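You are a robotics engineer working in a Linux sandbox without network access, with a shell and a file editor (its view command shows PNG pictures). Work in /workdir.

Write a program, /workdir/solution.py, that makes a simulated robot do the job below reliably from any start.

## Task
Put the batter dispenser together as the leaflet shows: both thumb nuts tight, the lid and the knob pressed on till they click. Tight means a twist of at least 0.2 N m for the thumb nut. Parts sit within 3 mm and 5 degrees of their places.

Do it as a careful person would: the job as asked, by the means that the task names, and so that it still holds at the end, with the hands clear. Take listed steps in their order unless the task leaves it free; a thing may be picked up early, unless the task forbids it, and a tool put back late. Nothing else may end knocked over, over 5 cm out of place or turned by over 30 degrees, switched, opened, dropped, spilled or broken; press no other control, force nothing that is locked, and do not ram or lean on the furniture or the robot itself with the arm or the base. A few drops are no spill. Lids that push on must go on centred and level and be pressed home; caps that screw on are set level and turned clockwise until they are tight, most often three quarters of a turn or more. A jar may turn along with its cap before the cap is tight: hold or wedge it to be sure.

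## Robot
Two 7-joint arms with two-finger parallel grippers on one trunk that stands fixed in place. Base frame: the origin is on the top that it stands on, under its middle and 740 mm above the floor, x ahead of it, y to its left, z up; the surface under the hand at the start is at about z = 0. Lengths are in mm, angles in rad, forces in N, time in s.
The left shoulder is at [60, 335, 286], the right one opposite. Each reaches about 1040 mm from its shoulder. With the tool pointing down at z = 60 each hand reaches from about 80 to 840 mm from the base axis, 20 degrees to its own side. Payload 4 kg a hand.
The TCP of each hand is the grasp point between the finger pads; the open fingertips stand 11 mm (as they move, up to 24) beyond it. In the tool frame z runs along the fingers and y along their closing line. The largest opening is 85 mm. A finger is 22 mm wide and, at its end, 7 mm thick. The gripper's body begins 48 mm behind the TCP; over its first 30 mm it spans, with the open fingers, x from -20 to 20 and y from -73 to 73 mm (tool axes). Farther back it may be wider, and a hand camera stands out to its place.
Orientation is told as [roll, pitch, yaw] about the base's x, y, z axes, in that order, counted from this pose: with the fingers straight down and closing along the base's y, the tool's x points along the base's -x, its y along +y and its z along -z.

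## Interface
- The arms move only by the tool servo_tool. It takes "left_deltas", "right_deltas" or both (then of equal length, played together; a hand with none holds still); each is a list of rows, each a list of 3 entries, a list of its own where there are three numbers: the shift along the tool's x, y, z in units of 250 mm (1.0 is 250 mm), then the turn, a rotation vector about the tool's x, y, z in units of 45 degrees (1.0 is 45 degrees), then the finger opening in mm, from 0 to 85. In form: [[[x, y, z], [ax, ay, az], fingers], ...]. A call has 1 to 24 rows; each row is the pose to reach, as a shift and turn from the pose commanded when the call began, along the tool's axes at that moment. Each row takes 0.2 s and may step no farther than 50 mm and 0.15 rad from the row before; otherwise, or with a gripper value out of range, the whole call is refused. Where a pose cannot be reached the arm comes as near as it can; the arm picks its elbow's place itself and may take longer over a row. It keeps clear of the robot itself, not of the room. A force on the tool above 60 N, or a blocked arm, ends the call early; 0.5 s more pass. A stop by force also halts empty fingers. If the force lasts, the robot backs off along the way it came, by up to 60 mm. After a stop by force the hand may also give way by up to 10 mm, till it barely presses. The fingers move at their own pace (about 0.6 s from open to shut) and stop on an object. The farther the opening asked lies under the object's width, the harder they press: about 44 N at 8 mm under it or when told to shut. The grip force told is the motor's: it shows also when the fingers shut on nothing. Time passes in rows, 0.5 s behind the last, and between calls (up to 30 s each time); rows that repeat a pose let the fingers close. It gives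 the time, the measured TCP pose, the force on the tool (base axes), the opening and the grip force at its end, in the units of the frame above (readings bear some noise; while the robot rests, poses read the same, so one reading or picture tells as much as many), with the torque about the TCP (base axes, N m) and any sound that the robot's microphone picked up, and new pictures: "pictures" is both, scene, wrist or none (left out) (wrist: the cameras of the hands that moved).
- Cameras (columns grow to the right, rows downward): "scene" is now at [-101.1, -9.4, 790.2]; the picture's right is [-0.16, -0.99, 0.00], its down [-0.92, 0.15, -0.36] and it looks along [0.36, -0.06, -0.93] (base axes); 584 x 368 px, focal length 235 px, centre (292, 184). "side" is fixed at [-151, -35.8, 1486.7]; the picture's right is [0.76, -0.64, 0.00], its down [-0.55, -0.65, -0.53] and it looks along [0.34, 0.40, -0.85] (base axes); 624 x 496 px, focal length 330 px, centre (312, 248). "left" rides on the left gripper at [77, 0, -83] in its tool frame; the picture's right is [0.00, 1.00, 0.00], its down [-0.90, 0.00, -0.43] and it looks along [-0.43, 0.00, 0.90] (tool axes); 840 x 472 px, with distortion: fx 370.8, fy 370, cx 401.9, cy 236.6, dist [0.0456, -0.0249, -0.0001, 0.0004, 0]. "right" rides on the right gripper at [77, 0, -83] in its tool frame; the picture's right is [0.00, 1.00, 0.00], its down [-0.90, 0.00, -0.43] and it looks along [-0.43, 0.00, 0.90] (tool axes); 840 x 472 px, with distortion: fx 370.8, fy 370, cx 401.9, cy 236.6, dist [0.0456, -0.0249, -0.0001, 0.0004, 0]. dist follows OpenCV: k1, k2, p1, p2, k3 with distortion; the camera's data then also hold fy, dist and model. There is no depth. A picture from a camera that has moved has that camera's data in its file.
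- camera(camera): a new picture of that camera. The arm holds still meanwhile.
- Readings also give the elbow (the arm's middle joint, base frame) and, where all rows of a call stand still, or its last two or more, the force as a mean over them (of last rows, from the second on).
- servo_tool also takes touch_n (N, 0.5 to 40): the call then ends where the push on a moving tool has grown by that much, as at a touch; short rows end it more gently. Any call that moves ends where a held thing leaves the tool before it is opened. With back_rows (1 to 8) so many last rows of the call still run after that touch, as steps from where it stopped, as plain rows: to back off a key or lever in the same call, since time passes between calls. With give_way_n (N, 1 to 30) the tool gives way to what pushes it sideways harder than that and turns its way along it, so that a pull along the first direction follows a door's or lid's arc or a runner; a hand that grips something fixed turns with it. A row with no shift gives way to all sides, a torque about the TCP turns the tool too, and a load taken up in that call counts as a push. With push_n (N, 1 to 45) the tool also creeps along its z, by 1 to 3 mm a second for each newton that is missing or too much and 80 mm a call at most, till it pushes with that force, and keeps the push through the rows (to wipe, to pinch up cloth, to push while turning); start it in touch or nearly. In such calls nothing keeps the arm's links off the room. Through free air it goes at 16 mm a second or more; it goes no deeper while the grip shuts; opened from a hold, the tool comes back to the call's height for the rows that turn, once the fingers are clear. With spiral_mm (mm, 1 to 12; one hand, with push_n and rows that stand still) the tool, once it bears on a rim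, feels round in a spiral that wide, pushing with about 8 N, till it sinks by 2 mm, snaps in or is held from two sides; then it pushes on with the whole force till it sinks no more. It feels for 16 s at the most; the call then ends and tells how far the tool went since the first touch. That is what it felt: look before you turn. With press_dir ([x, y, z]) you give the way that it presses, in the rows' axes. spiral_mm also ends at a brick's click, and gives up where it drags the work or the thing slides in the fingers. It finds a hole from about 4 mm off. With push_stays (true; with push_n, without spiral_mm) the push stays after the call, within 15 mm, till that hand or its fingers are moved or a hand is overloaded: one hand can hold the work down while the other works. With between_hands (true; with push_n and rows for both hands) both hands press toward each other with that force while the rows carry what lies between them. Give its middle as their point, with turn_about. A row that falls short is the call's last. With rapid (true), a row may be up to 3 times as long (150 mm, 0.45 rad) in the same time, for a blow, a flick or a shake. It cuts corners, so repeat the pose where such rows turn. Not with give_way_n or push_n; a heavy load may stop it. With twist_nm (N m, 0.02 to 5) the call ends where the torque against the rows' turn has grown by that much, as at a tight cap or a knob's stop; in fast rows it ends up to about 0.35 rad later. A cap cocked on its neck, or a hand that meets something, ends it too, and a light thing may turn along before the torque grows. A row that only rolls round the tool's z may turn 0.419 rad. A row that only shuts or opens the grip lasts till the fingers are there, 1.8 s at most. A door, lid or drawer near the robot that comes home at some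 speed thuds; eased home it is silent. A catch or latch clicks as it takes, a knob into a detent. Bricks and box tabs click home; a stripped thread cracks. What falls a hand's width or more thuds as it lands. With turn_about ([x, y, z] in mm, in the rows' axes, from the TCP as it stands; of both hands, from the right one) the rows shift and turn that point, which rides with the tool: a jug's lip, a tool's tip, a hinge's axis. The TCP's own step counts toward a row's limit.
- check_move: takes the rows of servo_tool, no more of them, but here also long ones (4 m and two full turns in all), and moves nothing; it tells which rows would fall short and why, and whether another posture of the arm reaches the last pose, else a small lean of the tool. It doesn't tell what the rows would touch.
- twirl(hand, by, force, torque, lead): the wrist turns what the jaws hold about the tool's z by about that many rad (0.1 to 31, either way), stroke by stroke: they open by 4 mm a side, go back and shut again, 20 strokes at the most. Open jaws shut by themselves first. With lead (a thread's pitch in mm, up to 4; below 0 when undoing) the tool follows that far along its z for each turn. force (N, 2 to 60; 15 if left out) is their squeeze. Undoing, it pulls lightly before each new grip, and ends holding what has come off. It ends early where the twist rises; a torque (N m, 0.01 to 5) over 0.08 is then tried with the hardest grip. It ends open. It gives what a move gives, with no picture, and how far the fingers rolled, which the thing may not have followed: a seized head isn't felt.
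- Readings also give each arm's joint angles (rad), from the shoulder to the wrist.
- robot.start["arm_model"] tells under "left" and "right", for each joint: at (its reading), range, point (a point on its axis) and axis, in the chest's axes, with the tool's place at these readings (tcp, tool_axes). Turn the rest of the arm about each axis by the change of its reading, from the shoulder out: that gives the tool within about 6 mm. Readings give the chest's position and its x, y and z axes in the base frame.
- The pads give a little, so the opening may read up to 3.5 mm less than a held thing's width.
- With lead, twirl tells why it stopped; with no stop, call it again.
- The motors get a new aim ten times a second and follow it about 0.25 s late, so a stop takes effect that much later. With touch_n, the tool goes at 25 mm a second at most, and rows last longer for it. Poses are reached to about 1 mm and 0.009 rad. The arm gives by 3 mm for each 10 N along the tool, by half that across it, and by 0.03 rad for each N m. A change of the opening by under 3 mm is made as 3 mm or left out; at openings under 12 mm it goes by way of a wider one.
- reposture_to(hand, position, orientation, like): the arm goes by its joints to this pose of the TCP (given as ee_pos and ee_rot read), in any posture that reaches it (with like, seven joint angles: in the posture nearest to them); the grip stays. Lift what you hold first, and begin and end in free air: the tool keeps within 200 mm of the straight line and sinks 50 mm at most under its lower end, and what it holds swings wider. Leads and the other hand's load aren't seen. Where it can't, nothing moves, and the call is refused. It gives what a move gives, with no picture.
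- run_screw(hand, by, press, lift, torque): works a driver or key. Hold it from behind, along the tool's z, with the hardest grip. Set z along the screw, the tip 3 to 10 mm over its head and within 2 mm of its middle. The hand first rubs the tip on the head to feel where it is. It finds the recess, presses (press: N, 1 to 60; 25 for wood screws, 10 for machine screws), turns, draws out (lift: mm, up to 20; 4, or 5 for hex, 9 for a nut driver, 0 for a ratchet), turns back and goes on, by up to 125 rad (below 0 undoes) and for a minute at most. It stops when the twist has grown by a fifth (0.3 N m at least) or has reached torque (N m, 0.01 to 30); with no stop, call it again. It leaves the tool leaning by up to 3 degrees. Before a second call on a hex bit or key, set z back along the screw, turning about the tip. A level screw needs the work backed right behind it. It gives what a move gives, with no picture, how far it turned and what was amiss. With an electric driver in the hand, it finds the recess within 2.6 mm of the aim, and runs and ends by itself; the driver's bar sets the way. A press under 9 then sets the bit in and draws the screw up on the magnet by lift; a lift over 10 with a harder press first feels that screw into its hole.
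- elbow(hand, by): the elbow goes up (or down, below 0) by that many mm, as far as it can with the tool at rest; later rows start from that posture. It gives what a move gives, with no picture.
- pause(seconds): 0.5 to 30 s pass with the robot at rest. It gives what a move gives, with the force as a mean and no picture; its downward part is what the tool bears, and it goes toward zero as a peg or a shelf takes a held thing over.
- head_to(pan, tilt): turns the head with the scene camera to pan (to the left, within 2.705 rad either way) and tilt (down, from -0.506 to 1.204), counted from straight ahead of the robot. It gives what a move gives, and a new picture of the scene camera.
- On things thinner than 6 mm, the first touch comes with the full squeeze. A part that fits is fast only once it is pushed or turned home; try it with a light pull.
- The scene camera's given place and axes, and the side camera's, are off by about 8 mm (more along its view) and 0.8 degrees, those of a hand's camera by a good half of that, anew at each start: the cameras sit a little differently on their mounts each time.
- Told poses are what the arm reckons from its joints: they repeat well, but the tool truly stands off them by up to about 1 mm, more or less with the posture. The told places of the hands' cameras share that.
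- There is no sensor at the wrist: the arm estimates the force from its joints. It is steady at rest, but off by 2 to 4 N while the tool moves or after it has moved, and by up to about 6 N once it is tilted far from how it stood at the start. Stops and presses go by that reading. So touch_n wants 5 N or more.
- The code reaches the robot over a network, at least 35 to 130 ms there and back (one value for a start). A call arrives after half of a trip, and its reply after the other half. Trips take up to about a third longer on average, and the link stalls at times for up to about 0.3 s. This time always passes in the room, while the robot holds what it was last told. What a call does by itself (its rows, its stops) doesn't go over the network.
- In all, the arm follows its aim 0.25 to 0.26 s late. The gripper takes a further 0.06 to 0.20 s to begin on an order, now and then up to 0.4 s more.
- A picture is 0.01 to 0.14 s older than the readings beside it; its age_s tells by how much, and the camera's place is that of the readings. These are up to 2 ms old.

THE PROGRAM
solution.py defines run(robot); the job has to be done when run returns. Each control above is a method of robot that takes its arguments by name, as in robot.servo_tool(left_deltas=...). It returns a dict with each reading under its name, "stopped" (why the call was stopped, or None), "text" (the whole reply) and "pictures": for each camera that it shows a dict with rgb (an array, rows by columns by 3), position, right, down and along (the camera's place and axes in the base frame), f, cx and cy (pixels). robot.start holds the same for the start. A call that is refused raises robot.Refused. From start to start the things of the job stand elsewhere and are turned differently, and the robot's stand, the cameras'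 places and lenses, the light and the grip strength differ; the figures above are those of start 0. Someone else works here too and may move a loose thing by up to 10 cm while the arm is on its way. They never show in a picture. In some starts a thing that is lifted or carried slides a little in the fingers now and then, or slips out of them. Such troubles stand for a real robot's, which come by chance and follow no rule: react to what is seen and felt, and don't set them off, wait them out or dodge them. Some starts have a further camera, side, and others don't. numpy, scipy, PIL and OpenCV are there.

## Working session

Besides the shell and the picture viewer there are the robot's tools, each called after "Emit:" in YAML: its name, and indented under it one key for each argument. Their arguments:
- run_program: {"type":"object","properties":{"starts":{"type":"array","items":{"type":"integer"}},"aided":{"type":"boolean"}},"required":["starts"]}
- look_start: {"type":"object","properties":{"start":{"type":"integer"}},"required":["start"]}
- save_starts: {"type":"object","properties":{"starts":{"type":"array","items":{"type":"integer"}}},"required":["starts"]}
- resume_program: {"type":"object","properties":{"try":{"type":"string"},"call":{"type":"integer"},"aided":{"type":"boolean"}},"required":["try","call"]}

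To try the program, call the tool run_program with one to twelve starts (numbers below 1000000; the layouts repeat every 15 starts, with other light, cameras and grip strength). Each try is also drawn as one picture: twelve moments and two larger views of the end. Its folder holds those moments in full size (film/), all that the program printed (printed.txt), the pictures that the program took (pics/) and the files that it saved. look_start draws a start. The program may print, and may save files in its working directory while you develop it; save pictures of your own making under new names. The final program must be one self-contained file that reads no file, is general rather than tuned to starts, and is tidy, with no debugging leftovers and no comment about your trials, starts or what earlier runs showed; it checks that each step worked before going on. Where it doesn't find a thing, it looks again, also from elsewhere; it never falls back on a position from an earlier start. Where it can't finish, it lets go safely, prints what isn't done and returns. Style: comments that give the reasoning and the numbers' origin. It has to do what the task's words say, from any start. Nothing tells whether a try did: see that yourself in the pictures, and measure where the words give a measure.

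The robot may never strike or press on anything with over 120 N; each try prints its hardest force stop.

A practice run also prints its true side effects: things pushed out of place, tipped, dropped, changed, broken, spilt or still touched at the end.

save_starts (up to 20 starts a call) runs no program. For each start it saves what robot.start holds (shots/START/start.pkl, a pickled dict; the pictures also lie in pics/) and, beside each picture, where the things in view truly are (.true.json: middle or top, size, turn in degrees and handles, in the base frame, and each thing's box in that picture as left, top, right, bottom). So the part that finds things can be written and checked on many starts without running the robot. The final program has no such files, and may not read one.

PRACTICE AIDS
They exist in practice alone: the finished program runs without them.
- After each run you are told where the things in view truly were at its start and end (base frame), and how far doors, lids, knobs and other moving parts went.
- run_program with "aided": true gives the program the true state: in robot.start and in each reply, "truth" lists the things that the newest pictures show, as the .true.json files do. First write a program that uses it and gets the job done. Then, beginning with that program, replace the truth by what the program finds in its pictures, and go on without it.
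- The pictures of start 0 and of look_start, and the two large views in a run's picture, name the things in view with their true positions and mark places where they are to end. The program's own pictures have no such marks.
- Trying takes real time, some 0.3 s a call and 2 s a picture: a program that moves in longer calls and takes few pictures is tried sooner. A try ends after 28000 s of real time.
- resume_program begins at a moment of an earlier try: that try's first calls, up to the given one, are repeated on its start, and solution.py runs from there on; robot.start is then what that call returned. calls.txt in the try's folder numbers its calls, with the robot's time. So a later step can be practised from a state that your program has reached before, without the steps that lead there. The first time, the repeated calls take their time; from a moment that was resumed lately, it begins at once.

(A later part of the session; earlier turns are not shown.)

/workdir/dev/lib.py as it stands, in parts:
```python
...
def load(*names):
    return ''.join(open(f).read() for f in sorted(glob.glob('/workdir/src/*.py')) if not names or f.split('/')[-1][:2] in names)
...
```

View /workdir/runs/049_start126/film.png

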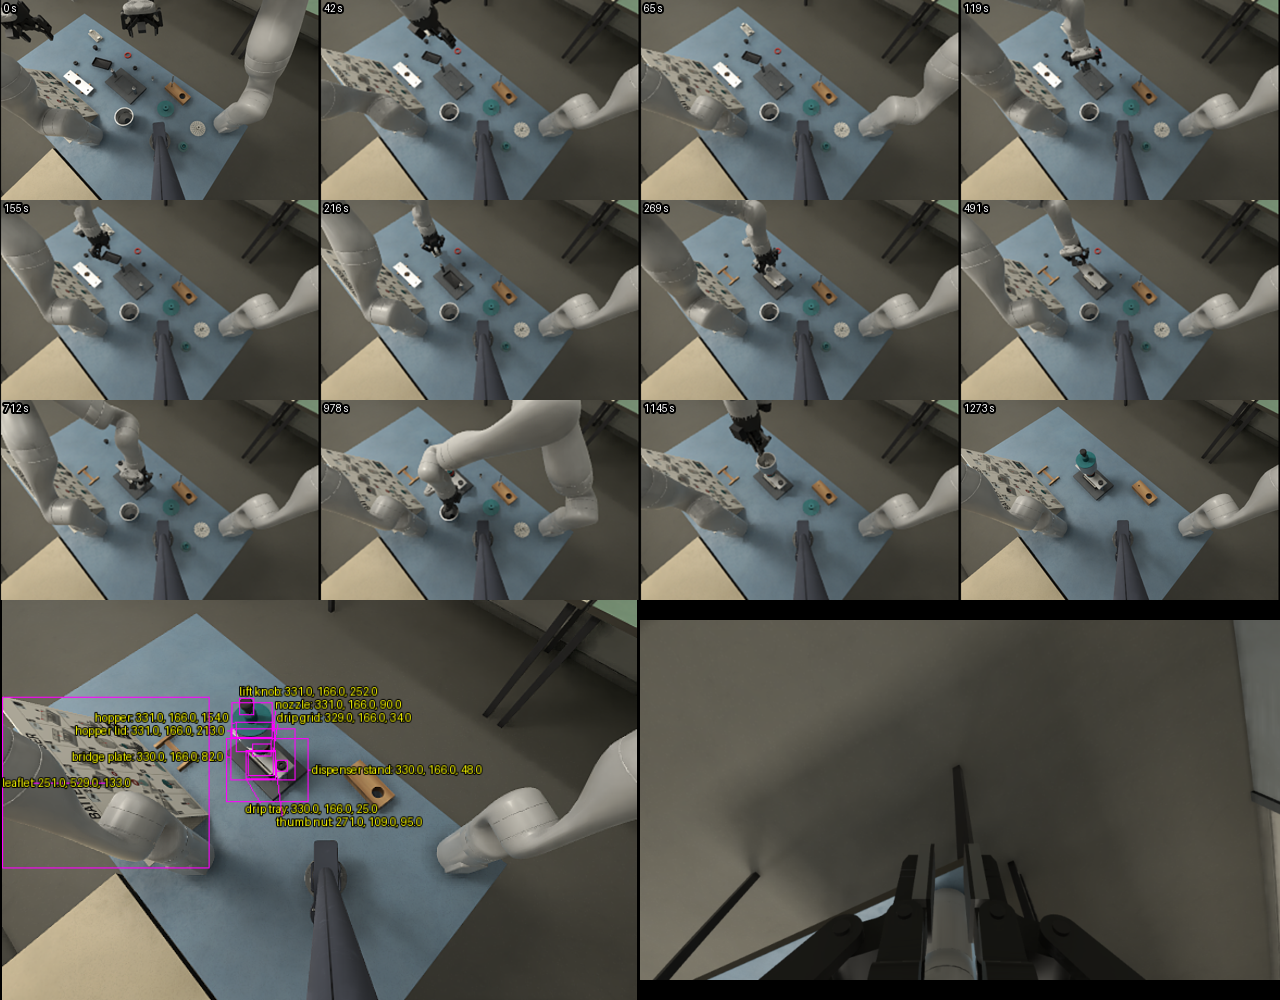

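```bash
cd /workdir; cp solution.py dev/good_049.py; for s in 117 118 119 120 121 126; do echo $s; cat runs/049_start$s/printed.txt; done; awk '{print $4}' runs/049_start118/calls.txt | sort | uniq -c; grep -n twirl runs/049_start118/calls.txt | head -12;  grep -n twirl runs/049_start117/calls.txt | head -12
```

```text
117
The dispenser is put together.
118
The dispenser is put together.
119
The dispenser is put together.
120
The dispenser is put together.
121
The dispenser is put together.
126
nozzle: it left the fingers; trying again
The dispenser is put together.
      1 head_to
    202 reposture_to
    411 servo_tool
      6 twirl
244:244 534.0 s twirl
245:245 605.6 s twirl
246:246 645.5 s twirl
341:341 920.4 s twirl
342:342 979.8 s twirl
343:343 1041.6 s twirl
188:188 432.9 s twirl
189:189 504.5 s twirl
190:190 553.3 s twirl
219:219 652.3 s twirl
220:220 724.1 s twirl
221:221 763.9 s twirl
```

Emit:
run_program:
  starts: [122,123,124,125,127,128,129,130,131,132,133,134]

```text
start 122: the program ran to its end; ended at 1220 s after 517 calls; force stops 0; side effects: none; picture: runs/050_start122/film.png
truly, at the start (base frame, mm): dispenser stand middle [410.0, 121.0, 48.0], turned 36.0 degrees; drip tray middle [614.0, 239.0, 9.0], turned -178.0 degrees; drip grid middle [595.0, 69.0, 14.0], turned 61.0 degrees; bridge plate middle [556.0, 372.0, 18.0], turned 40.0 degrees; nozzle middle [249.0, -277.0, 30.0], turned -38.0 degrees; seal ring middle [689.0, 342.0, 4.0], turned -145.0 degrees; hopper middle [245.0, -17.0, 50.0], turned -132.0 degrees; strainer middle [174.0, -320.0, 14.0], turned -133.0 degrees; valve rod middle [313.0, -93.0, 72.0], turned 70.0 degrees; spring middle [394.0, -183.0, 16.0], turned 50.0 degrees; thumb nut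 middle [732.0, 289.0, 9.0], turned 109.0 degrees; thumb nut middle [407.0, -51.0, 9.0], turned 177.0 degrees; hopper lid middle [108.0, -58.0, 17.0], turned -56.0 degrees; lift knob middle [828.0, 329.0, 14.0], turned -178.0 degrees; leaflet middle [384.0, 500.0, 133.0], turned 36.0 degrees; wooden rest middle [556.0, 372.0, 7.0], turned 40.0 degrees
truly, at the end (base frame, mm): dispenser stand middle [410.0, 122.0, 48.0], turned 36.0 degrees; drip tray middle [411.0, 122.0, 25.0], turned -144.0 degrees; drip grid middle [410.0, 121.0, 34.0], turned 36.0 degrees; bridge plate middle [411.0, 121.0, 82.0], turned 36.0 degrees; nozzle middle [412.0, 121.0, 90.0], turned 14.0 degrees; seal ring middle [412.0, 120.0, 100.0], turned -173.0 degrees; hopper middle [412.0, 120.0, 154.0], turned -106.0 degrees; strainer middle [412.0, 120.0, 168.0], turned -112.0 degrees; valve rod middle [412.0, 120.0, 178.0], turned 111.0 degrees; spring middle [412.0, 121.0, 203.0], turned 85.0 degrees; thumb nut middle [344.0, 73.0, 95.0], turned 66.0 degrees; thumb nut middle [476.0, 170.0, 95.0], turned 176.0 degrees; hopper lid middle [412.0, 120.0, 213.0], turned -3.0 degrees; lift knob middle [412.0, 120.0, 252.0], turned 159.0 degrees; leaflet middle [384.0, 500.0, 133.0], turned 36.0 degrees
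The dispenser is put together.

start 123: the program ran to its end; ended at 1302 s after 536 calls; force stops 0; side effects: none; picture: runs/050_start123/film.png
truly, at the start (base frame, mm): dispenser stand middle [403.0, 104.0, 48.0], turned -78.0 degrees; drip tray middle [663.0, 347.0, 9.0], turned 74.0 degrees; drip grid middle [677.0, 170.0, 14.0], turned -148.0 degrees; bridge plate middle [518.0, 401.0, 18.0], turned 36.0 degrees; nozzle middle [-37.0, -161.0, 30.0], turned -78.0 degrees; seal ring middle [771.0, 473.0, 4.0], turned 155.0 degrees; hopper middle [224.0, -27.0, 50.0], turned 151.0 degrees; strainer middle [147.0, -234.0, 14.0], turned -49.0 degrees; valve rod middle [348.0, -88.0, 72.0], turned 47.0 degrees; spring middle [147.0, -76.0, 16.0], turned 54.0 degrees; thumb nut middle [546.0, 164.0, 9.0], turned -159.0 degrees; thumb nut middle [781.0, 278.0, 9.0], turned 101.0 degrees; hopper lid middle [89.0, 95.0, 17.0], turned 61.0 degrees; lift knob middle [594.0, 267.0, 14.0], turned 12.0 degrees; leaflet middle [365.0, 506.0, 133.0], turned 38.0 degrees; wooden rest middle [518.0, 401.0, 7.0], turned 36.0 degrees
truly, at the end (base frame, mm): dispenser stand middle [403.0, 104.0, 48.0], turned -77.0 degrees; drip tray middle [403.0, 105.0, 25.0], turned -77.0 degrees; drip grid middle [404.0, 104.0, 34.0], turned 102.0 degrees; bridge plate middle [403.0, 104.0, 82.0], turned -78.0 degrees; nozzle middle [404.0, 104.0, 90.0], turned 82.0 degrees; seal ring middle [405.0, 103.0, 100.0], turned 134.0 degrees; hopper middle [405.0, 103.0, 154.0], turned -175.0 degrees; strainer middle [405.0, 104.0, 168.0], turned -69.0 degrees; valve rod middle [404.0, 104.0, 178.0], turned 72.0 degrees; spring middle [405.0, 103.0, 203.0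], turned -170.0 degrees; thumb nut middle [421.0, 24.0, 95.0], turned 147.0 degrees; thumb nut middle [385.0, 184.0, 95.0], turned 66.0 degrees; hopper lid middle [405.0, 103.0, 213.0], turned -89.0 degrees; lift knob middle [404.0, 104.0, 252.0], turned -75.0 degrees; leaflet middle [365.0, 506.0, 133.0], turned 38.0 degrees
The dispenser is put together.

start 124: the program ran to its end; ended at 1177 s after 504 calls; force stops 0; side effects: none; picture: runs/050_start124/film.png
truly, at the start (base frame, mm): dispenser stand middle [368.0, 167.0, 48.0], turned 39.0 degrees; drip tray middle [533.0, 288.0, 9.0], turned 74.0 degrees; drip grid middle [703.0, 496.0, 14.0], turned -153.0 degrees; bridge plate middle [521.0, 434.0, 18.0], turned 38.0 degrees; nozzle middle [90.0, -200.0, 30.0], turned -106.0 degrees; seal ring middle [772.0, 312.0, 4.0], turned -11.0 degrees; hopper middle [143.0, 127.0, 50.0], turned 138.0 degrees; strainer middle [221.0, -165.0, 14.0], turned 35.0 degrees; valve rod middle [443.0, -42.0, 72.0], turned 31.0 degrees; spring middle [157.0, -216.0, 16.0], turned 26.0 degrees; thumb nut middle [469.0, 81.0, 9.0], turned 126.0 degrees; thumb nut middle [642.0, 250.0, 9.0], turned -13.0 degrees; hopper lid middle [202.0, -18.0, 17.0], turned -49.0 degrees; lift knob middle [543.0, 86.0, 14.0], turned -153.0 degrees; drying block middle [404.0, -66.0, 15.0], turned 31.0 degrees; leaflet middle [294.0, 520.0, 133.0], turned 50.0 degrees
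truly, at the end (base frame, mm): dispenser stand middle [368.0, 167.0, 48.0], turned 39.0 degrees; drip tray middle [368.0, 167.0, 25.0], turned 39.0 degrees; drip grid middle [368.0, 167.0, 34.0], turned -141.0 degrees; bridge plate middle [368.0, 168.0, 82.0], turned 38.0 degrees; nozzle middle [368.0, 167.0, 90.0], turned -142.0 degrees; seal ring middle [369.0, 168.0, 100.0], turned 2.0 degrees; hopper middle [368.0, 167.0, 154.0], turned 110.0 degrees; strainer middle [368.0, 166.0, 168.0], turned 89.0 degrees; valve rod middle [368.0, 167.0, 178.0], turned 53.0 degrees; spring middle [369.0, 167.0, 203.0], turned 20.0 degrees; thumb nut middle [432.0, 219.0, 95.0], turned 113.0 degrees; thumb nut middle [304.0, 116.0, 95.0], turned -55.0 degrees; hopper lid middle [368.0, 167.0, 213.0], turned 30.0 degrees; lift knob middle [369.0, 167.0, 252.0], turned -146.0 degrees; leaflet middle [294.0, 520.0, 133.0], turned 50.0 degrees
lid: it left the fingers; trying again
The dispenser is put together.

start 125: the program ran to its end; ended at 1217 s after 512 calls; force stops 0; side effects: none; picture: runs/050_start125/film.png
truly, at the start (base frame, mm): dispenser stand middle [384.0, 157.0, 48.0], turned 43.0 degrees; drip tray middle [561.0, 239.0, 9.0], turned 55.0 degrees; drip grid middle [639.0, 195.0, 14.0], turned -130.0 degrees; bridge plate middle [533.0, 420.0, 18.0], turned 54.0 degrees; nozzle middle [456.0, -1.0, 30.0], turned -150.0 degrees; seal ring middle [560.0, 86.0, 4.0], turned -160.0 degrees; hopper middle [165.0, 179.0, 50.0], turned 109.0 degrees; strainer middle [196.0, -205.0, 14.0], turned -110.0 degrees; valve rod middle [358.0, -58.0, 72.0], turned 57.0 degrees; thumb nut middle [718.0, 372.0, 9.0], turned 73.0 degrees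; thumb nut middle [759.0, 299.0, 9.0], turned -113.0 degrees; hopper lid middle [215.0, 10.0, 17.0], turned -176.0 degrees; lift knob middle [656.0, 321.0, 14.0], turned 166.0 degrees; drying block middle [333.0, -96.0, 15.0], turned 57.0 degrees; leaflet middle [371.0, 532.0, 133.0], turned 45.0 degrees; wooden rest middle [533.0, 420.0, 7.0], turned 54.0 degrees
truly, at the end (base frame, mm): dispenser stand middle [383.0, 157.0, 48.0], turned 43.0 degrees; drip tray middle [384.0, 157.0, 25.0], turned 43.0 degrees; drip grid middle [384.0, 156.0, 34.0], turned -138.0 degrees; bridge plate middle [384.0, 157.0, 82.0], turned 42.0 degrees; nozzle middle [384.0, 158.0, 90.0], turned -139.0 degrees; seal ring middle [385.0, 157.0, 100.0], turned -178.0 degrees; hopper middle [384.0, 158.0, 154.0], turned 85.0 degrees; strainer middle [384.0, 158.0, 168.0], turned -72.0 degrees; thumb nut middle [444.0, 213.0, 95.0], turned 28.0 degrees; thumb nut middle [323.0, 102.0, 95.0], turned 177.0 degrees; hopper lid middle [384.0, 158.0, 213.0], turned 155.0 degrees; lift knob middle [385.0, 158.0, 252.0], turned 133.0 degrees; leaflet middle [371.0, 532.0, 133.0], turned 45.0 degrees
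The dispenser is put together.

start 127: the program ran to its end; ended at 1260 s after 529 calls; force stops 0; side effects: none; picture: runs/050_start127/film.png
truly, at the start (base frame, mm): dispenser stand middle [459.0, 143.0, 48.0], turned 119.0 degrees; drip tray middle [559.0, 257.0, 9.0], turned -48.0 degrees; drip grid middle [723.0, 418.0, 14.0], turned -140.0 degrees; bridge plate middle [545.0, 460.0, 18.0], turned 44.0 degrees; nozzle middle [243.0, -132.0, 30.0], turned 143.0 degrees; seal ring middle [659.0, 165.0, 4.0], turned 45.0 degrees; hopper middle [236.0, 52.0, 50.0], turned 79.0 degrees; strainer middle [158.0, -250.0, 14.0], turned 171.0 degrees; valve rod middle [414.0, -36.0, 72.0], turned 30.0 degrees; spring middle [169.0, -93.0, 16.0], turned 88.0 degrees; thumb nut middle [329.0, 252.0, 9.0], turned 38.0 degrees; thumb nut middle [716.0, 239.0, 9.0], turned -81.0 degrees; hopper lid middle [143.0, 161.0, 17.0], turned 164.0 degrees; lift knob middle [850.0, 358.0, 14.0], turned -5.0 degrees; leaflet middle [349.0, 525.0, 133.0], turned 39.0 degrees; drying block middle [375.0, -59.0, 15.0], turned 30.0 degrees
truly, at the end (base frame, mm): dispenser stand middle [459.0, 143.0, 48.0], turned 119.0 degrees; drip tray middle [459.0, 143.0, 25.0], turned -61.0 degrees; drip grid middle [459.0, 143.0, 34.0], turned 118.0 degrees; bridge plate middle [459.0, 144.0, 82.0], turned -61.0 degrees; nozzle middle [461.0, 144.0, 90.0], turned -172.0 degrees; seal ring middle [461.0, 143.0, 100.0], turned 8.0 degrees; hopper middle [461.0, 144.0, 154.0], turned 110.0 degrees; strainer middle [461.0, 143.0, 168.0], turned 161.0 degrees; valve rod middle [461.0, 143.0, 178.0], turned 44.0 degrees; thumb nut middle [498.0, 71.0, 95.0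], turned -62.0 degrees; thumb nut middle [420.0, 215.0, 95.0], turned -101.0 degrees; hopper lid middle [461.0, 144.0, 213.0], turned 166.0 degrees; lift knob middle [461.0, 143.0, 252.0], turned -22.0 degrees; leaflet middle [349.0, 525.0, 133.0], turned 39.0 degrees
The dispenser is put together.

start 128: the program ran to its end; ended at 1247 s after 495 calls; force stops 0; side effects: none; picture: runs/050_start128/film.png
truly, at the start (base frame, mm): dispenser stand middle [386.0, 203.0, 48.0], turned 55.0 degrees; drip tray middle [588.0, 269.0, 9.0], turned -29.0 degrees; drip grid middle [717.0, 467.0, 14.0], turned -131.0 degrees; bridge plate middle [519.0, 496.0, 18.0], turned 70.0 degrees; nozzle middle [93.0, 215.0, 30.0], turned -87.0 degrees; seal ring middle [524.0, 157.0, 4.0], turned -12.0 degrees; hopper middle [206.0, 298.0, 50.0], turned -45.0 degrees; strainer middle [85.0, -98.0, 14.0], turned 89.0 degrees; valve rod middle [334.0, -35.0, 72.0], turned 43.0 degrees; spring middle [228.0, 92.0, 16.0], turned 148.0 degrees; thumb nut middle [562.0, 374.0, 9.0], turned -62.0 degrees; thumb nut middle [304.0, 53.0, 9.0], turned 55.0 degrees; hopper lid middle [158.0, 33.0, 17.0], turned 143.0 degrees; lift knob middle [736.0, 329.0, 14.0], turned 180.0 degrees; leaflet middle [335.0, 591.0, 133.0], turned 50.0 degrees; drying block middle [302.0, -65.0, 15.0], turned 43.0 degrees
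truly, at the end (base frame, mm): dispenser stand middle [385.0, 203.0, 48.0], turned 55.0 degrees; drip tray middle [385.0, 203.0, 25.0], turned 55.0 degrees; drip grid middle [385.0, 202.0, 34.0], turned -125.0 degrees; bridge plate middle [385.0, 204.0, 82.0], turned 55.0 degrees; nozzle middle [384.0, 203.0, 90.0], turned -47.0 degrees; seal ring middle [384.0, 203.0, 100.0], turned -25.0 degrees; hopper middle [384.0, 203.0, 154.0], turned -57.0 degrees; strainer middle [384.0, 203.0, 168.0], turned -170.0 degrees; valve rod middle [384.0, 203.0, 178.0], turned 70.0 degrees; spring middle [385.0, 202.0, 203.0], turned 68.0 degrees; thumb nut middle [432.0, 270.0, 95.0], turned -89.0 degrees; thumb nut middle [338.0, 136.0, 95.0], turned 150.0 degrees; hopper lid middle [384.0, 203.0, 213.0], turned 179.0 degrees; lift knob middle [384.0, 203.0, 252.0], turned 159.0 degrees; leaflet middle [335.0, 591.0, 133.0], turned 50.0 degrees
The dispenser is put together.

start 129: the program ran to its end; ended at 1256 s after 519 calls; force stops 0; side effects: none; picture: runs/050_start129/film.png
truly, at the start (base frame, mm): dispenser stand middle [382.0, 182.0, 48.0], turned 45.0 degrees; drip tray middle [593.0, 206.0, 9.0], turned 37.0 degrees; drip grid middle [832.0, 360.0, 14.0], turned 24.0 degrees; bridge plate middle [525.0, 403.0, 18.0], turned 31.0 degrees; nozzle middle [260.0, 4.0, 30.0], turned 143.0 degrees; seal ring middle [707.0, 242.0, 4.0], turned 13.0 degrees; hopper middle [191.0, 98.0, 50.0], turned -71.0 degrees; strainer middle [55.0, -176.0, 14.0], turned -162.0 degrees; valve rod middle [386.0, -36.0, 72.0], turned 32.0 degrees; spring middle [498.0, 32.0, 16.0], turned 25.0 degrees; thumb nut middle [512.0, 86.0, 9.0], turned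 25.0 degrees; thumb nut middle [485.0, -27.0, 9.0], turned -61.0 degrees; hopper lid middle [139.0, -46.0, 17.0], turned -43.0 degrees; lift knob middle [751.0, 503.0, 14.0], turned -65.0 degrees; drying block middle [348.0, -60.0, 15.0], turned 32.0 degrees; leaflet middle [389.0, 570.0, 133.0], turned 52.0 degrees
truly, at the end (base frame, mm): dispenser stand middle [382.0, 182.0, 48.0], turned 45.0 degrees; drip tray middle [381.0, 182.0, 25.0], turned 45.0 degrees; drip grid middle [381.0, 182.0, 34.0], turned 45.0 degrees; bridge plate middle [383.0, 182.0, 82.0], turned 45.0 degrees; nozzle middle [383.0, 180.0, 90.0], turned 167.0 degrees; seal ring middle [383.0, 181.0, 100.0], turned 17.0 degrees; hopper middle [383.0, 180.0, 154.0], turned -28.0 degrees; strainer middle [383.0, 180.0, 168.0], turned -15.0 degrees; valve rod middle [383.0, 180.0, 178.0], turned 46.0 degrees; spring middle [383.0, 179.0, 203.0], turned 27.0 degrees; thumb nut middle [440.0, 240.0, 95.0], turned 45.0 degrees; thumb nut middle [324.0, 123.0, 95.0], turned -67.0 degrees; hopper lid middle [383.0, 180.0, 213.0], turned 6.0 degrees; lift knob middle [383.0, 180.0, 252.0], turned -138.0 degrees; leaflet middle [389.0, 570.0, 133.0], turned 52.0 degrees
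grid: the grid has just been moved; trying again
grid: the grid isn't where it was; trying again
bridge: it left the fingers; trying again
The dispenser is put together.

start 130: the program ran to its end; ended at 1184 s after 507 calls; force stops 0; side effects: none; picture: runs/050_start130/film.png
truly, at the start (base frame, mm): dispenser stand middle [375.0, -231.0, 48.0], turned 88.0 degrees; drip tray middle [536.0, -187.0, 9.0], turned 138.0 degrees; drip grid middle [476.0, -31.0, 14.0], turned -80.0 degrees; bridge plate middle [332.0, 56.0, 18.0], turned 81.0 degrees; nozzle middle [491.0, -374.0, 30.0], turned 72.0 degrees; seal ring middle [547.0, 150.0, 4.0], turned -142.0 degrees; hopper middle [315.0, -461.0, 50.0], turned 108.0 degrees; strainer middle [457.0, -540.0, 14.0], turned 80.0 degrees; valve rod middle [577.0, -388.0, 72.0], turned 95.0 degrees; spring middle [468.0, -680.0, 16.0], turned -86.0 degrees; thumb nut middle [616.0, -29.0, 9.0], turned -106.0 degrees; thumb nut middle [446.0, 92.0, 9.0], turned -157.0 degrees; hopper lid middle [246.0, -594.0, 17.0], turned 15.0 degrees; lift knob middle [389.0, -81.0, 14.0], turned 85.0 degrees; drying block middle [581.0, -433.0, 15.0], turned 95.0 degrees; wooden rest middle [332.0, 56.0, 7.0], turned 81.0 degrees
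truly, at the end (base frame, mm): dispenser stand middle [375.0, -231.0, 48.0], turned 88.0 degrees; drip tray middle [375.0, -231.0, 25.0], turned -92.0 degrees; drip grid middle [375.0, -230.0, 34.0], turned -93.0 degrees; bridge plate middle [376.0, -231.0, 82.0], turned 88.0 degrees; nozzle middle [377.0, -231.0, 90.0], turned 55.0 degrees; seal ring middle [377.0, -230.0, 100.0], turned -142.0 degrees; hopper middle [377.0, -231.0, 154.0], turned 153.0 degrees; strainer middle [377.0, -231.0, 168.0], turned 122.0 degrees; thumb nut middle [372.0, -313.0, 95.0], turned -162.0 degrees; thumb nut middle [378.0, -149.0, 95.0], turned 171.0 degrees; hopper lid middle [377.0, -231.0, 213.0], turned 84.0 degrees; lift knob middle [377.0, -231.0, 252.0], turned 99.0 degrees
nut: the right arm fell short; trying again
The dispenser is put together.

start 131: the program ran to its end; ended at 1273 s after 540 calls; force stops 0; side effects: none; picture: runs/050_start131/film.png
truly, at the start (base frame, mm): dispenser stand middle [389.0, 177.0, 48.0], turned 45.0 degrees; drip tray middle [549.0, 304.0, 9.0], turned 55.0 degrees; drip grid middle [701.0, 405.0, 14.0], turned -11.0 degrees; bridge plate middle [528.0, 430.0, 18.0], turned 57.0 degrees; nozzle middle [486.0, 89.0, 30.0], turned 86.0 degrees; seal ring middle [758.0, 322.0, 4.0], turned 43.0 degrees; hopper middle [163.0, 76.0, 50.0], turned -148.0 degrees; strainer middle [43.0, -125.0, 14.0], turned -51.0 degrees; valve rod middle [256.0, 17.0, 72.0], turned 80.0 degrees; spring middle [110.0, -215.0, 16.0], turned 121.0 degrees; thumb nut middle [427.0, 343.0, 9.0], turned 48.0 degrees; thumb nut middle [627.0, 267.0, 9.0], turned 153.0 degrees; hopper lid middle [219.0, 290.0, 17.0], turned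 159.0 degrees; lift knob middle [669.0, 179.0, 14.0], turned 6.0 degrees; leaflet middle [403.0, 552.0, 133.0], turned 49.0 degrees; drying block middle [248.0, -27.0, 15.0], turned 80.0 degrees
truly, at the end (base frame, mm): dispenser stand middle [389.0, 177.0, 48.0], turned 45.0 degrees; drip tray middle [389.0, 177.0, 25.0], turned 45.0 degrees; drip grid middle [390.0, 178.0, 34.0], turned 45.0 degrees; bridge plate middle [390.0, 178.0, 82.0], turned 45.0 degrees; nozzle middle [390.0, 178.0, 90.0], turned 86.0 degrees; seal ring middle [390.0, 177.0, 100.0], turned 27.0 degrees; hopper middle [390.0, 177.0, 154.0], turned -159.0 degrees; strainer middle [390.0, 177.0, 168.0], turned -51.0 degrees; thumb nut middle [447.0, 235.0, 95.0], turned -61.0 degrees; thumb nut middle [331.0, 119.0, 95.0], turned 91.0 degrees; hopper lid middle [390.0, 177.0, 213.0], turned -41.0 degrees; lift knob middle [391.0, 178.0, 252.0], turned -12.0 degrees; leaflet middle [403.0, 552.0, 133.0], turned 49.0 degrees
grid: it left the fingers; trying again
The dispenser is put together.

start 132: the program ran to its end; ended at 1330 s after 576 calls; force stops 0; side effects: none; picture: runs/050_start132/film.png
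truly, at the start (base frame, mm): dispenser stand middle [433.0, 101.0, 48.0], turned -34.0 degrees; drip tray middle [257.0, 294.0, 9.0], turned 66.0 degrees; drip grid middle [596.0, 182.0, 14.0], turned -17.0 degrees; bridge plate middle [607.0, 410.0, 18.0], turned 36.0 degrees; nozzle middle [294.0, -197.0, 30.0], turned 70.0 degrees; seal ring middle [758.0, 323.0, 4.0], turned -87.0 degrees; hopper middle [215.0, 31.0, 50.0], turned 127.0 degrees; strainer middle [66.0, -115.0, 14.0], turned 171.0 degrees; valve rod middle [316.0, -55.0, 72.0], turned 47.0 degrees; spring middle [374.0, -128.0, 16.0], turned -28.0 degrees; thumb nut middle [320.0, 47.0, 9.0], turned 120.0 degrees; thumb nut middle [476.0, 293.0, 9.0], turned 124.0 degrees; hopper lid middle [147.0, 160.0, 17.0], turned 145.0 degrees; lift knob middle [631.0, 311.0, 14.0], turned -160.0 degrees; drying block middle [285.0, -89.0, 15.0], turned 47.0 degrees; leaflet middle [426.0, 539.0, 133.0], turned 47.0 degrees
truly, at the end (base frame, mm): dispenser stand middle [433.0, 100.0, 48.0], turned -34.0 degrees; drip tray middle [434.0, 101.0, 25.0], turned -34.0 degrees; drip grid middle [435.0, 101.0, 34.0], turned -34.0 degrees; bridge plate middle [434.0, 100.0, 82.0], turned -34.0 degrees; nozzle middle [435.0, 100.0, 90.0], turned 99.0 degrees; seal ring middle [434.0, 100.0, 100.0], turned -110.0 degrees; hopper middle [435.0, 100.0, 154.0], turned 166.0 degrees; strainer middle [435.0, 100.0, 168.0], turned -89.0 degrees; valve rod middle [435.0, 101.0, 178.0], turned 71.0 degrees; spring middle [435.0, 101.0, 203.0], turned -2.0 degrees; thumb nut middle [501.0, 55.0, 95.0], turned 103.0 degrees; thumb nut middle [365.0, 146.0, 95.0], turned 57.0 degrees; hopper lid middle [435.0, 100.0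, 213.0], turned 106.0 degrees; lift knob middle [435.0, 101.0, 252.0], turned -178.0 degrees; leaflet middle [426.0, 539.0, 133.0], turned 47.0 degrees
grid: it left the fingers; trying again
spring: the spring lies otherwise than planned for; trying again
The dispenser is put together.

start 133: the program ran to its end; ended at 1231 s after 509 calls; force stops 0; side effects: none; picture: runs/050_start133/film.png
truly, at the start (base frame, mm): dispenser stand middle [408.0, 198.0, 48.0], turned 130.0 degrees; drip tray middle [567.0, 260.0, 9.0], turned 46.0 degrees; drip grid middle [709.0, 383.0, 14.0], turned -141.0 degrees; bridge plate middle [521.0, 396.0, 18.0], turned 56.0 degrees; nozzle middle [401.0, 31.0, 30.0], turned 155.0 degrees; seal ring middle [675.0, 264.0, 4.0], turned 148.0 degrees; hopper middle [168.0, 213.0, 50.0], turned 48.0 degrees; strainer middle [193.0, -133.0, 14.0], turned 120.0 degrees; valve rod middle [365.0, -50.0, 72.0], turned 18.0 degrees; spring middle [295.0, 81.0, 16.0], turned 11.0 degrees; thumb nut middle [614.0, 188.0, 9.0], turned 93.0 degrees; thumb nut middle [623.0, 66.0, 9.0], turned 87.0 degrees; hopper lid middle [137.0, 28.0, 17.0], turned 54.0 degrees; lift knob middle [840.0, 372.0, 14.0], turned -14.0 degrees; leaflet middle [317.0, 467.0, 133.0], turned 38.0 degrees; drying block middle [323.0, -64.0, 15.0], turned 18.0 degrees
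truly, at the end (base frame, mm): dispenser stand middle [408.0, 198.0, 48.0], turned 130.0 degrees; drip tray middle [408.0, 197.0, 25.0], turned -50.0 degrees; drip grid middle [408.0, 197.0, 34.0], turned 130.0 degrees; bridge plate middle [409.0, 197.0, 82.0], turned -49.0 degrees; nozzle middle [409.0, 197.0, 90.0], turned -179.0 degrees; seal ring middle [409.0, 197.0, 100.0], turned 127.0 degrees; hopper middle [409.0, 197.0, 154.0], turned 29.0 degrees; strainer middle [409.0, 197.0, 168.0], turned 178.0 degrees; valve rod middle [409.0, 196.0, 178.0], turned 55.0 degrees; thumb nut middle [461.0, 135.0, 95.0], turned 78.0 degrees; thumb nut middle [355.0, 260.0, 95.0], turned 76.0 degrees; hopper lid middle [409.0, 197.0, 213.0], turned 3.0 degrees; lift knob middle [409.0, 196.0, 252.0], turned 72.0 degrees; leaflet middle [317.0, 467.0, 133.0], turned 38.0 degrees
The dispenser is put together.

start 134: the program ran to its end; ended at 1277 s after 555 calls; force stops 0; side effects: none; picture: runs/050_start134/film.png
truly, at the start (base frame, mm): dispenser stand middle [389.0, 177.0, 48.0], turned 45.0 degrees; drip tray middle [576.0, 189.0, 9.0], turned 64.0 degrees; drip grid middle [676.0, 365.0, 14.0], turned 47.0 degrees; bridge plate middle [551.0, 398.0, 18.0], turned 38.0 degrees; nozzle middle [69.0, -101.0, 30.0], turned -20.0 degrees; seal ring middle [732.0, 235.0, 4.0], turned -111.0 degrees; hopper middle [165.0, 101.0, 50.0], turned -63.0 degrees; strainer middle [153.0, -173.0, 14.0], turned 157.0 degrees; valve rod middle [299.0, -16.0, 72.0], turned 51.0 degrees; thumb nut middle [297.0, 73.0, 9.0], turned 32.0 degrees; thumb nut middle [576.0, 65.0, 9.0], turned -55.0 degrees; hopper lid middle [446.0, 5.0, 17.0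], turned -27.0 degrees; lift knob middle [794.0, 362.0, 14.0], turned 159.0 degrees; leaflet middle [389.0, 502.0, 133.0], turned 42.0 degrees; drying block middle [271.0, -51.0, 15.0], turned 51.0 degrees; wooden rest middle [551.0, 398.0, 7.0], turned 38.0 degrees
truly, at the end (base frame, mm): dispenser stand middle [389.0, 177.0, 48.0], turned 45.0 degrees; drip tray middle [389.0, 178.0, 25.0], turned -135.0 degrees; drip grid middle [390.0, 179.0, 34.0], turned 45.0 degrees; bridge plate middle [390.0, 177.0, 82.0], turned 45.0 degrees; nozzle middle [390.0, 177.0, 90.0], turned 40.0 degrees; seal ring middle [390.0, 177.0, 100.0], turned -110.0 degrees; hopper middle [390.0, 176.0, 154.0], turned -70.0 degrees; strainer middle [390.0, 176.0, 168.0], turned -175.0 degrees; valve rod middle [390.0, 176.0, 178.0], turned 75.0 degrees; thumb nut middle [331.0, 119.0, 95.0], turned 97.0 degrees; thumb nut middle [447.0, 235.0, 95.0], turned -59.0 degrees; hopper lid middle [390.0, 176.0, 213.0], turned 21.0 degrees; lift knob middle [390.0, 176.0, 252.0], turned 129.0 degrees; leaflet middle [389.0, 502.0, 133.0], turned 42.0 degrees
The dispenser is put together.
```

```bash
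cd /workdir; cmp solution.py dev/good_049.py && echo same; for s in $(ls -d runs/050_*); do echo "$s: $(tr '\n' '|' < $s/printed.txt)"; done; ls runs/050_start129 runs/050_start129/film; python3 - <<'E'
import cv2,numpy as np,glob
ims=[]
for d in sorted(glob.glob('/workdir/runs/049_*')+glob.glob('/workdir/runs/050_*')):
    f=sorted(glob.glob(d+'/film/*.png')); print(d[-12:],len(f),[x.split('/')[-1] for x in f][-3:]); 
E
```

```text
same
runs/050_start122: The dispenser is put together.|
runs/050_start123: The dispenser is put together.|
runs/050_start124: lid: it left the fingers; trying again|The dispenser is put together.|
runs/050_start125: The dispenser is put together.|
runs/050_start127: The dispenser is put together.|
runs/050_start128: The dispenser is put together.|
runs/050_start129: grid: the grid has just been moved; trying again|grid: the grid isn't where it was; trying again|bridge: it left the fingers; trying again|The dispenser is put together.|
runs/050_start130: nut: the right arm fell short; trying again|The dispenser is put together.|
runs/050_start131: grid: it left the fingers; trying again|The dispenser is put together.|
runs/050_start132: grid: it left the fingers; trying again|spring: the spring lies otherwise than planned for; trying again|The dispenser is put together.|
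runs/050_start133: The dispenser is put together.|
runs/050_start134: The dispenser is put together.|
runs/050_start129:
calls.txt
film
film.png
pics
printed.txt
solution.py

runs/050_start129/film:
00_0s.png
01_38s.png
02_63s.png
03_121s.png
04_174s.png
05_218s.png
06_307s.png
07_381s.png
08_690s.png
09_998s.png
10_1109s.png
11_1256s.png
049_start117 12 ['09_804s.png', '10_1100s.png', '11_1197s.png']
049_start118 12 ['09_1097s.png', '10_1283s.png', '11_1460s.png']
049_start119 12 ['09_826s.png', '10_1130s.png', '11_1243s.png']
049_start120 12 ['09_929s.png', '10_1086s.png', '11_1231s.png']
049_start121 12 ['09_847s.png', '10_1161s.png', '11_1249s.png']
049_start126 12 ['09_978s.png', '10_1145s.png', '11_1273s.png']
050_start122 12 ['09_830s.png', '10_1133s.png', '11_1220s.png']
050_start123 12 ['09_867s.png', '10_1187s.png', '11_1302s.png']
050_start124 12 ['09_815s.png', '10_1112s.png', '11_1177s.png']
050_start125 12 ['09_778s.png', '10_1067s.png', '11_1217s.png']
050_start127 12 ['09_845s.png', '10_1156s.png', '11_1260s.png']
050_start128 12 ['09_802s.png', '10_1095s.png', '11_1247s.png']
050_start129 12 ['09_998s.png', '10_1109s.png', '11_1256s.png']
050_start130 12 ['09_773s.png', '10_1054s.png', '11_1184s.png']
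050_start131 12 ['09_832s.png', '10_1026s.png', '11_1273s.png']
050_start132 12 ['09_982s.png', '10_1147s.png', '11_1330s.png']
050_start133 12 ['09_833s.png', '10_1140s.png', '11_1231s.png']
050_start134 12 ['09_854s.png', '10_1167s.png', '11_1277s.png']
```

View /workdir/runs/050_start129/film.png

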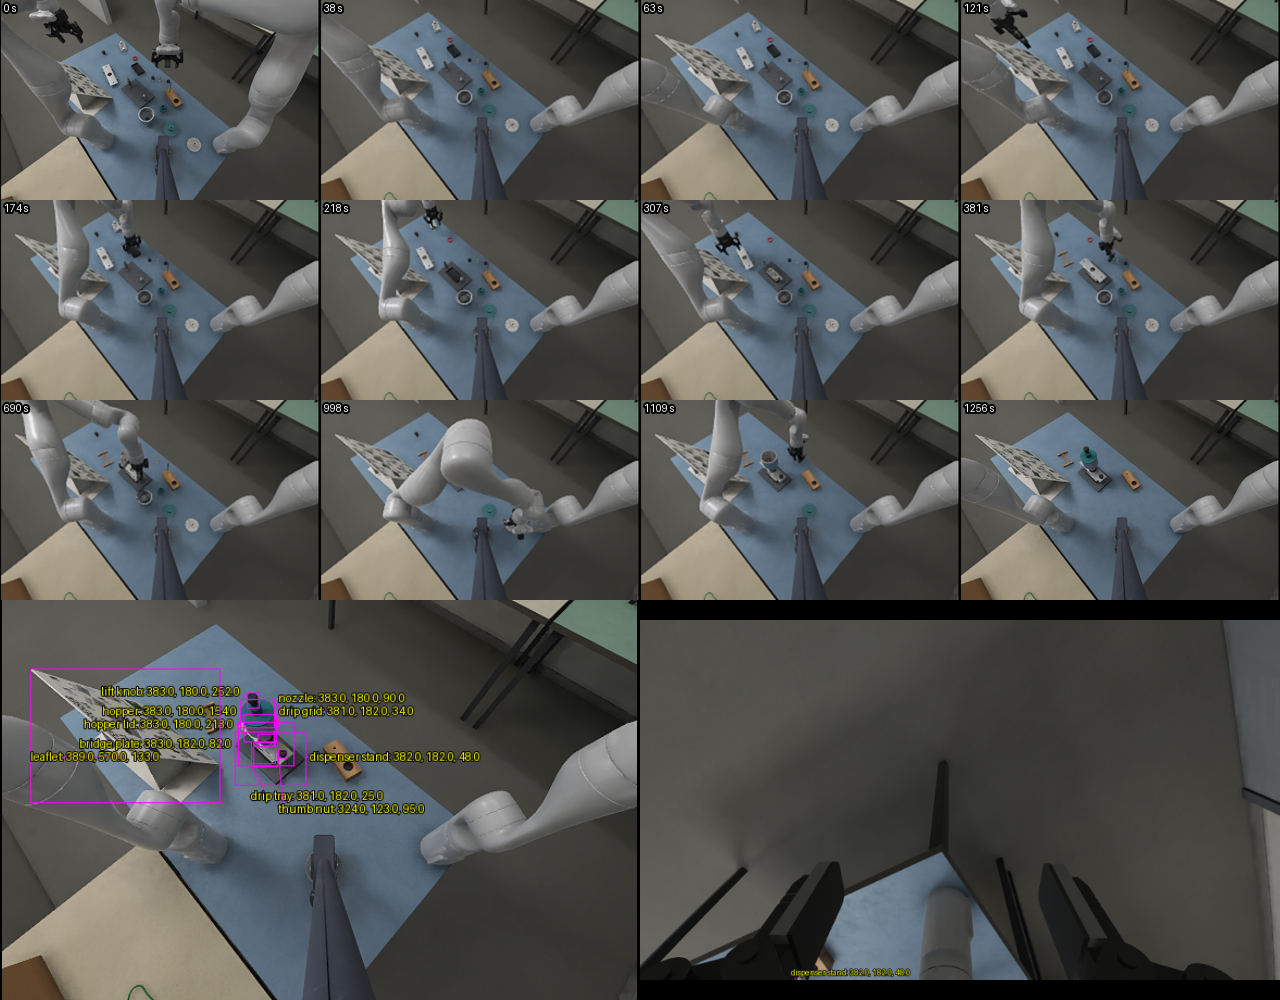

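```bash
cd /workdir; cat > /tmp/c.py <<'E'
import cv2,numpy as np,glob,json
ST={117:(434,101),119:(389,177),126:(331,166),125:(384,158),127:(461,143),130:(377,231*-1),131:(390,177),133:(409,197),134:(390,176),129:(383,180),132:(435,100),124:(368,167)}
ims=[]
for s,(x,y) in ST.items():
    d=glob.glob(f'/workdir/runs/0[45][90]_start{s}')[0]
    fs=sorted(f for f in glob.glob(d+'/pics/*.json') if 'left' in f or 'right' in f)
    f=fs[-17]; j=json.load(open(f)); im=cv2.imread(f[:-4]+'png')
    P=np.array([x,y,195.])-j['position']; z=P@j['along']
    u=(j['cx']+j['f']*P@j['right']/z, j['cy']+j['f']*P@j['down']/z)
    c=cv2.resize(cv2.getRectSubPix(im,(220,220),(float(u[0]),float(u[1]))),(330,330),interpolation=cv2.INTER_CUBIC)
    cv2.putText(c,str(s),(5,20),0,.7,(0,255,255),2); ims.append(c)
cv2.imwrite('/workdir/pics/m.png',np.vstack([np.hstack(ims[i:i+4]) for i in (0,4,8)]))
E
python3 /tmp/c.py
```

```text
(no output)
```

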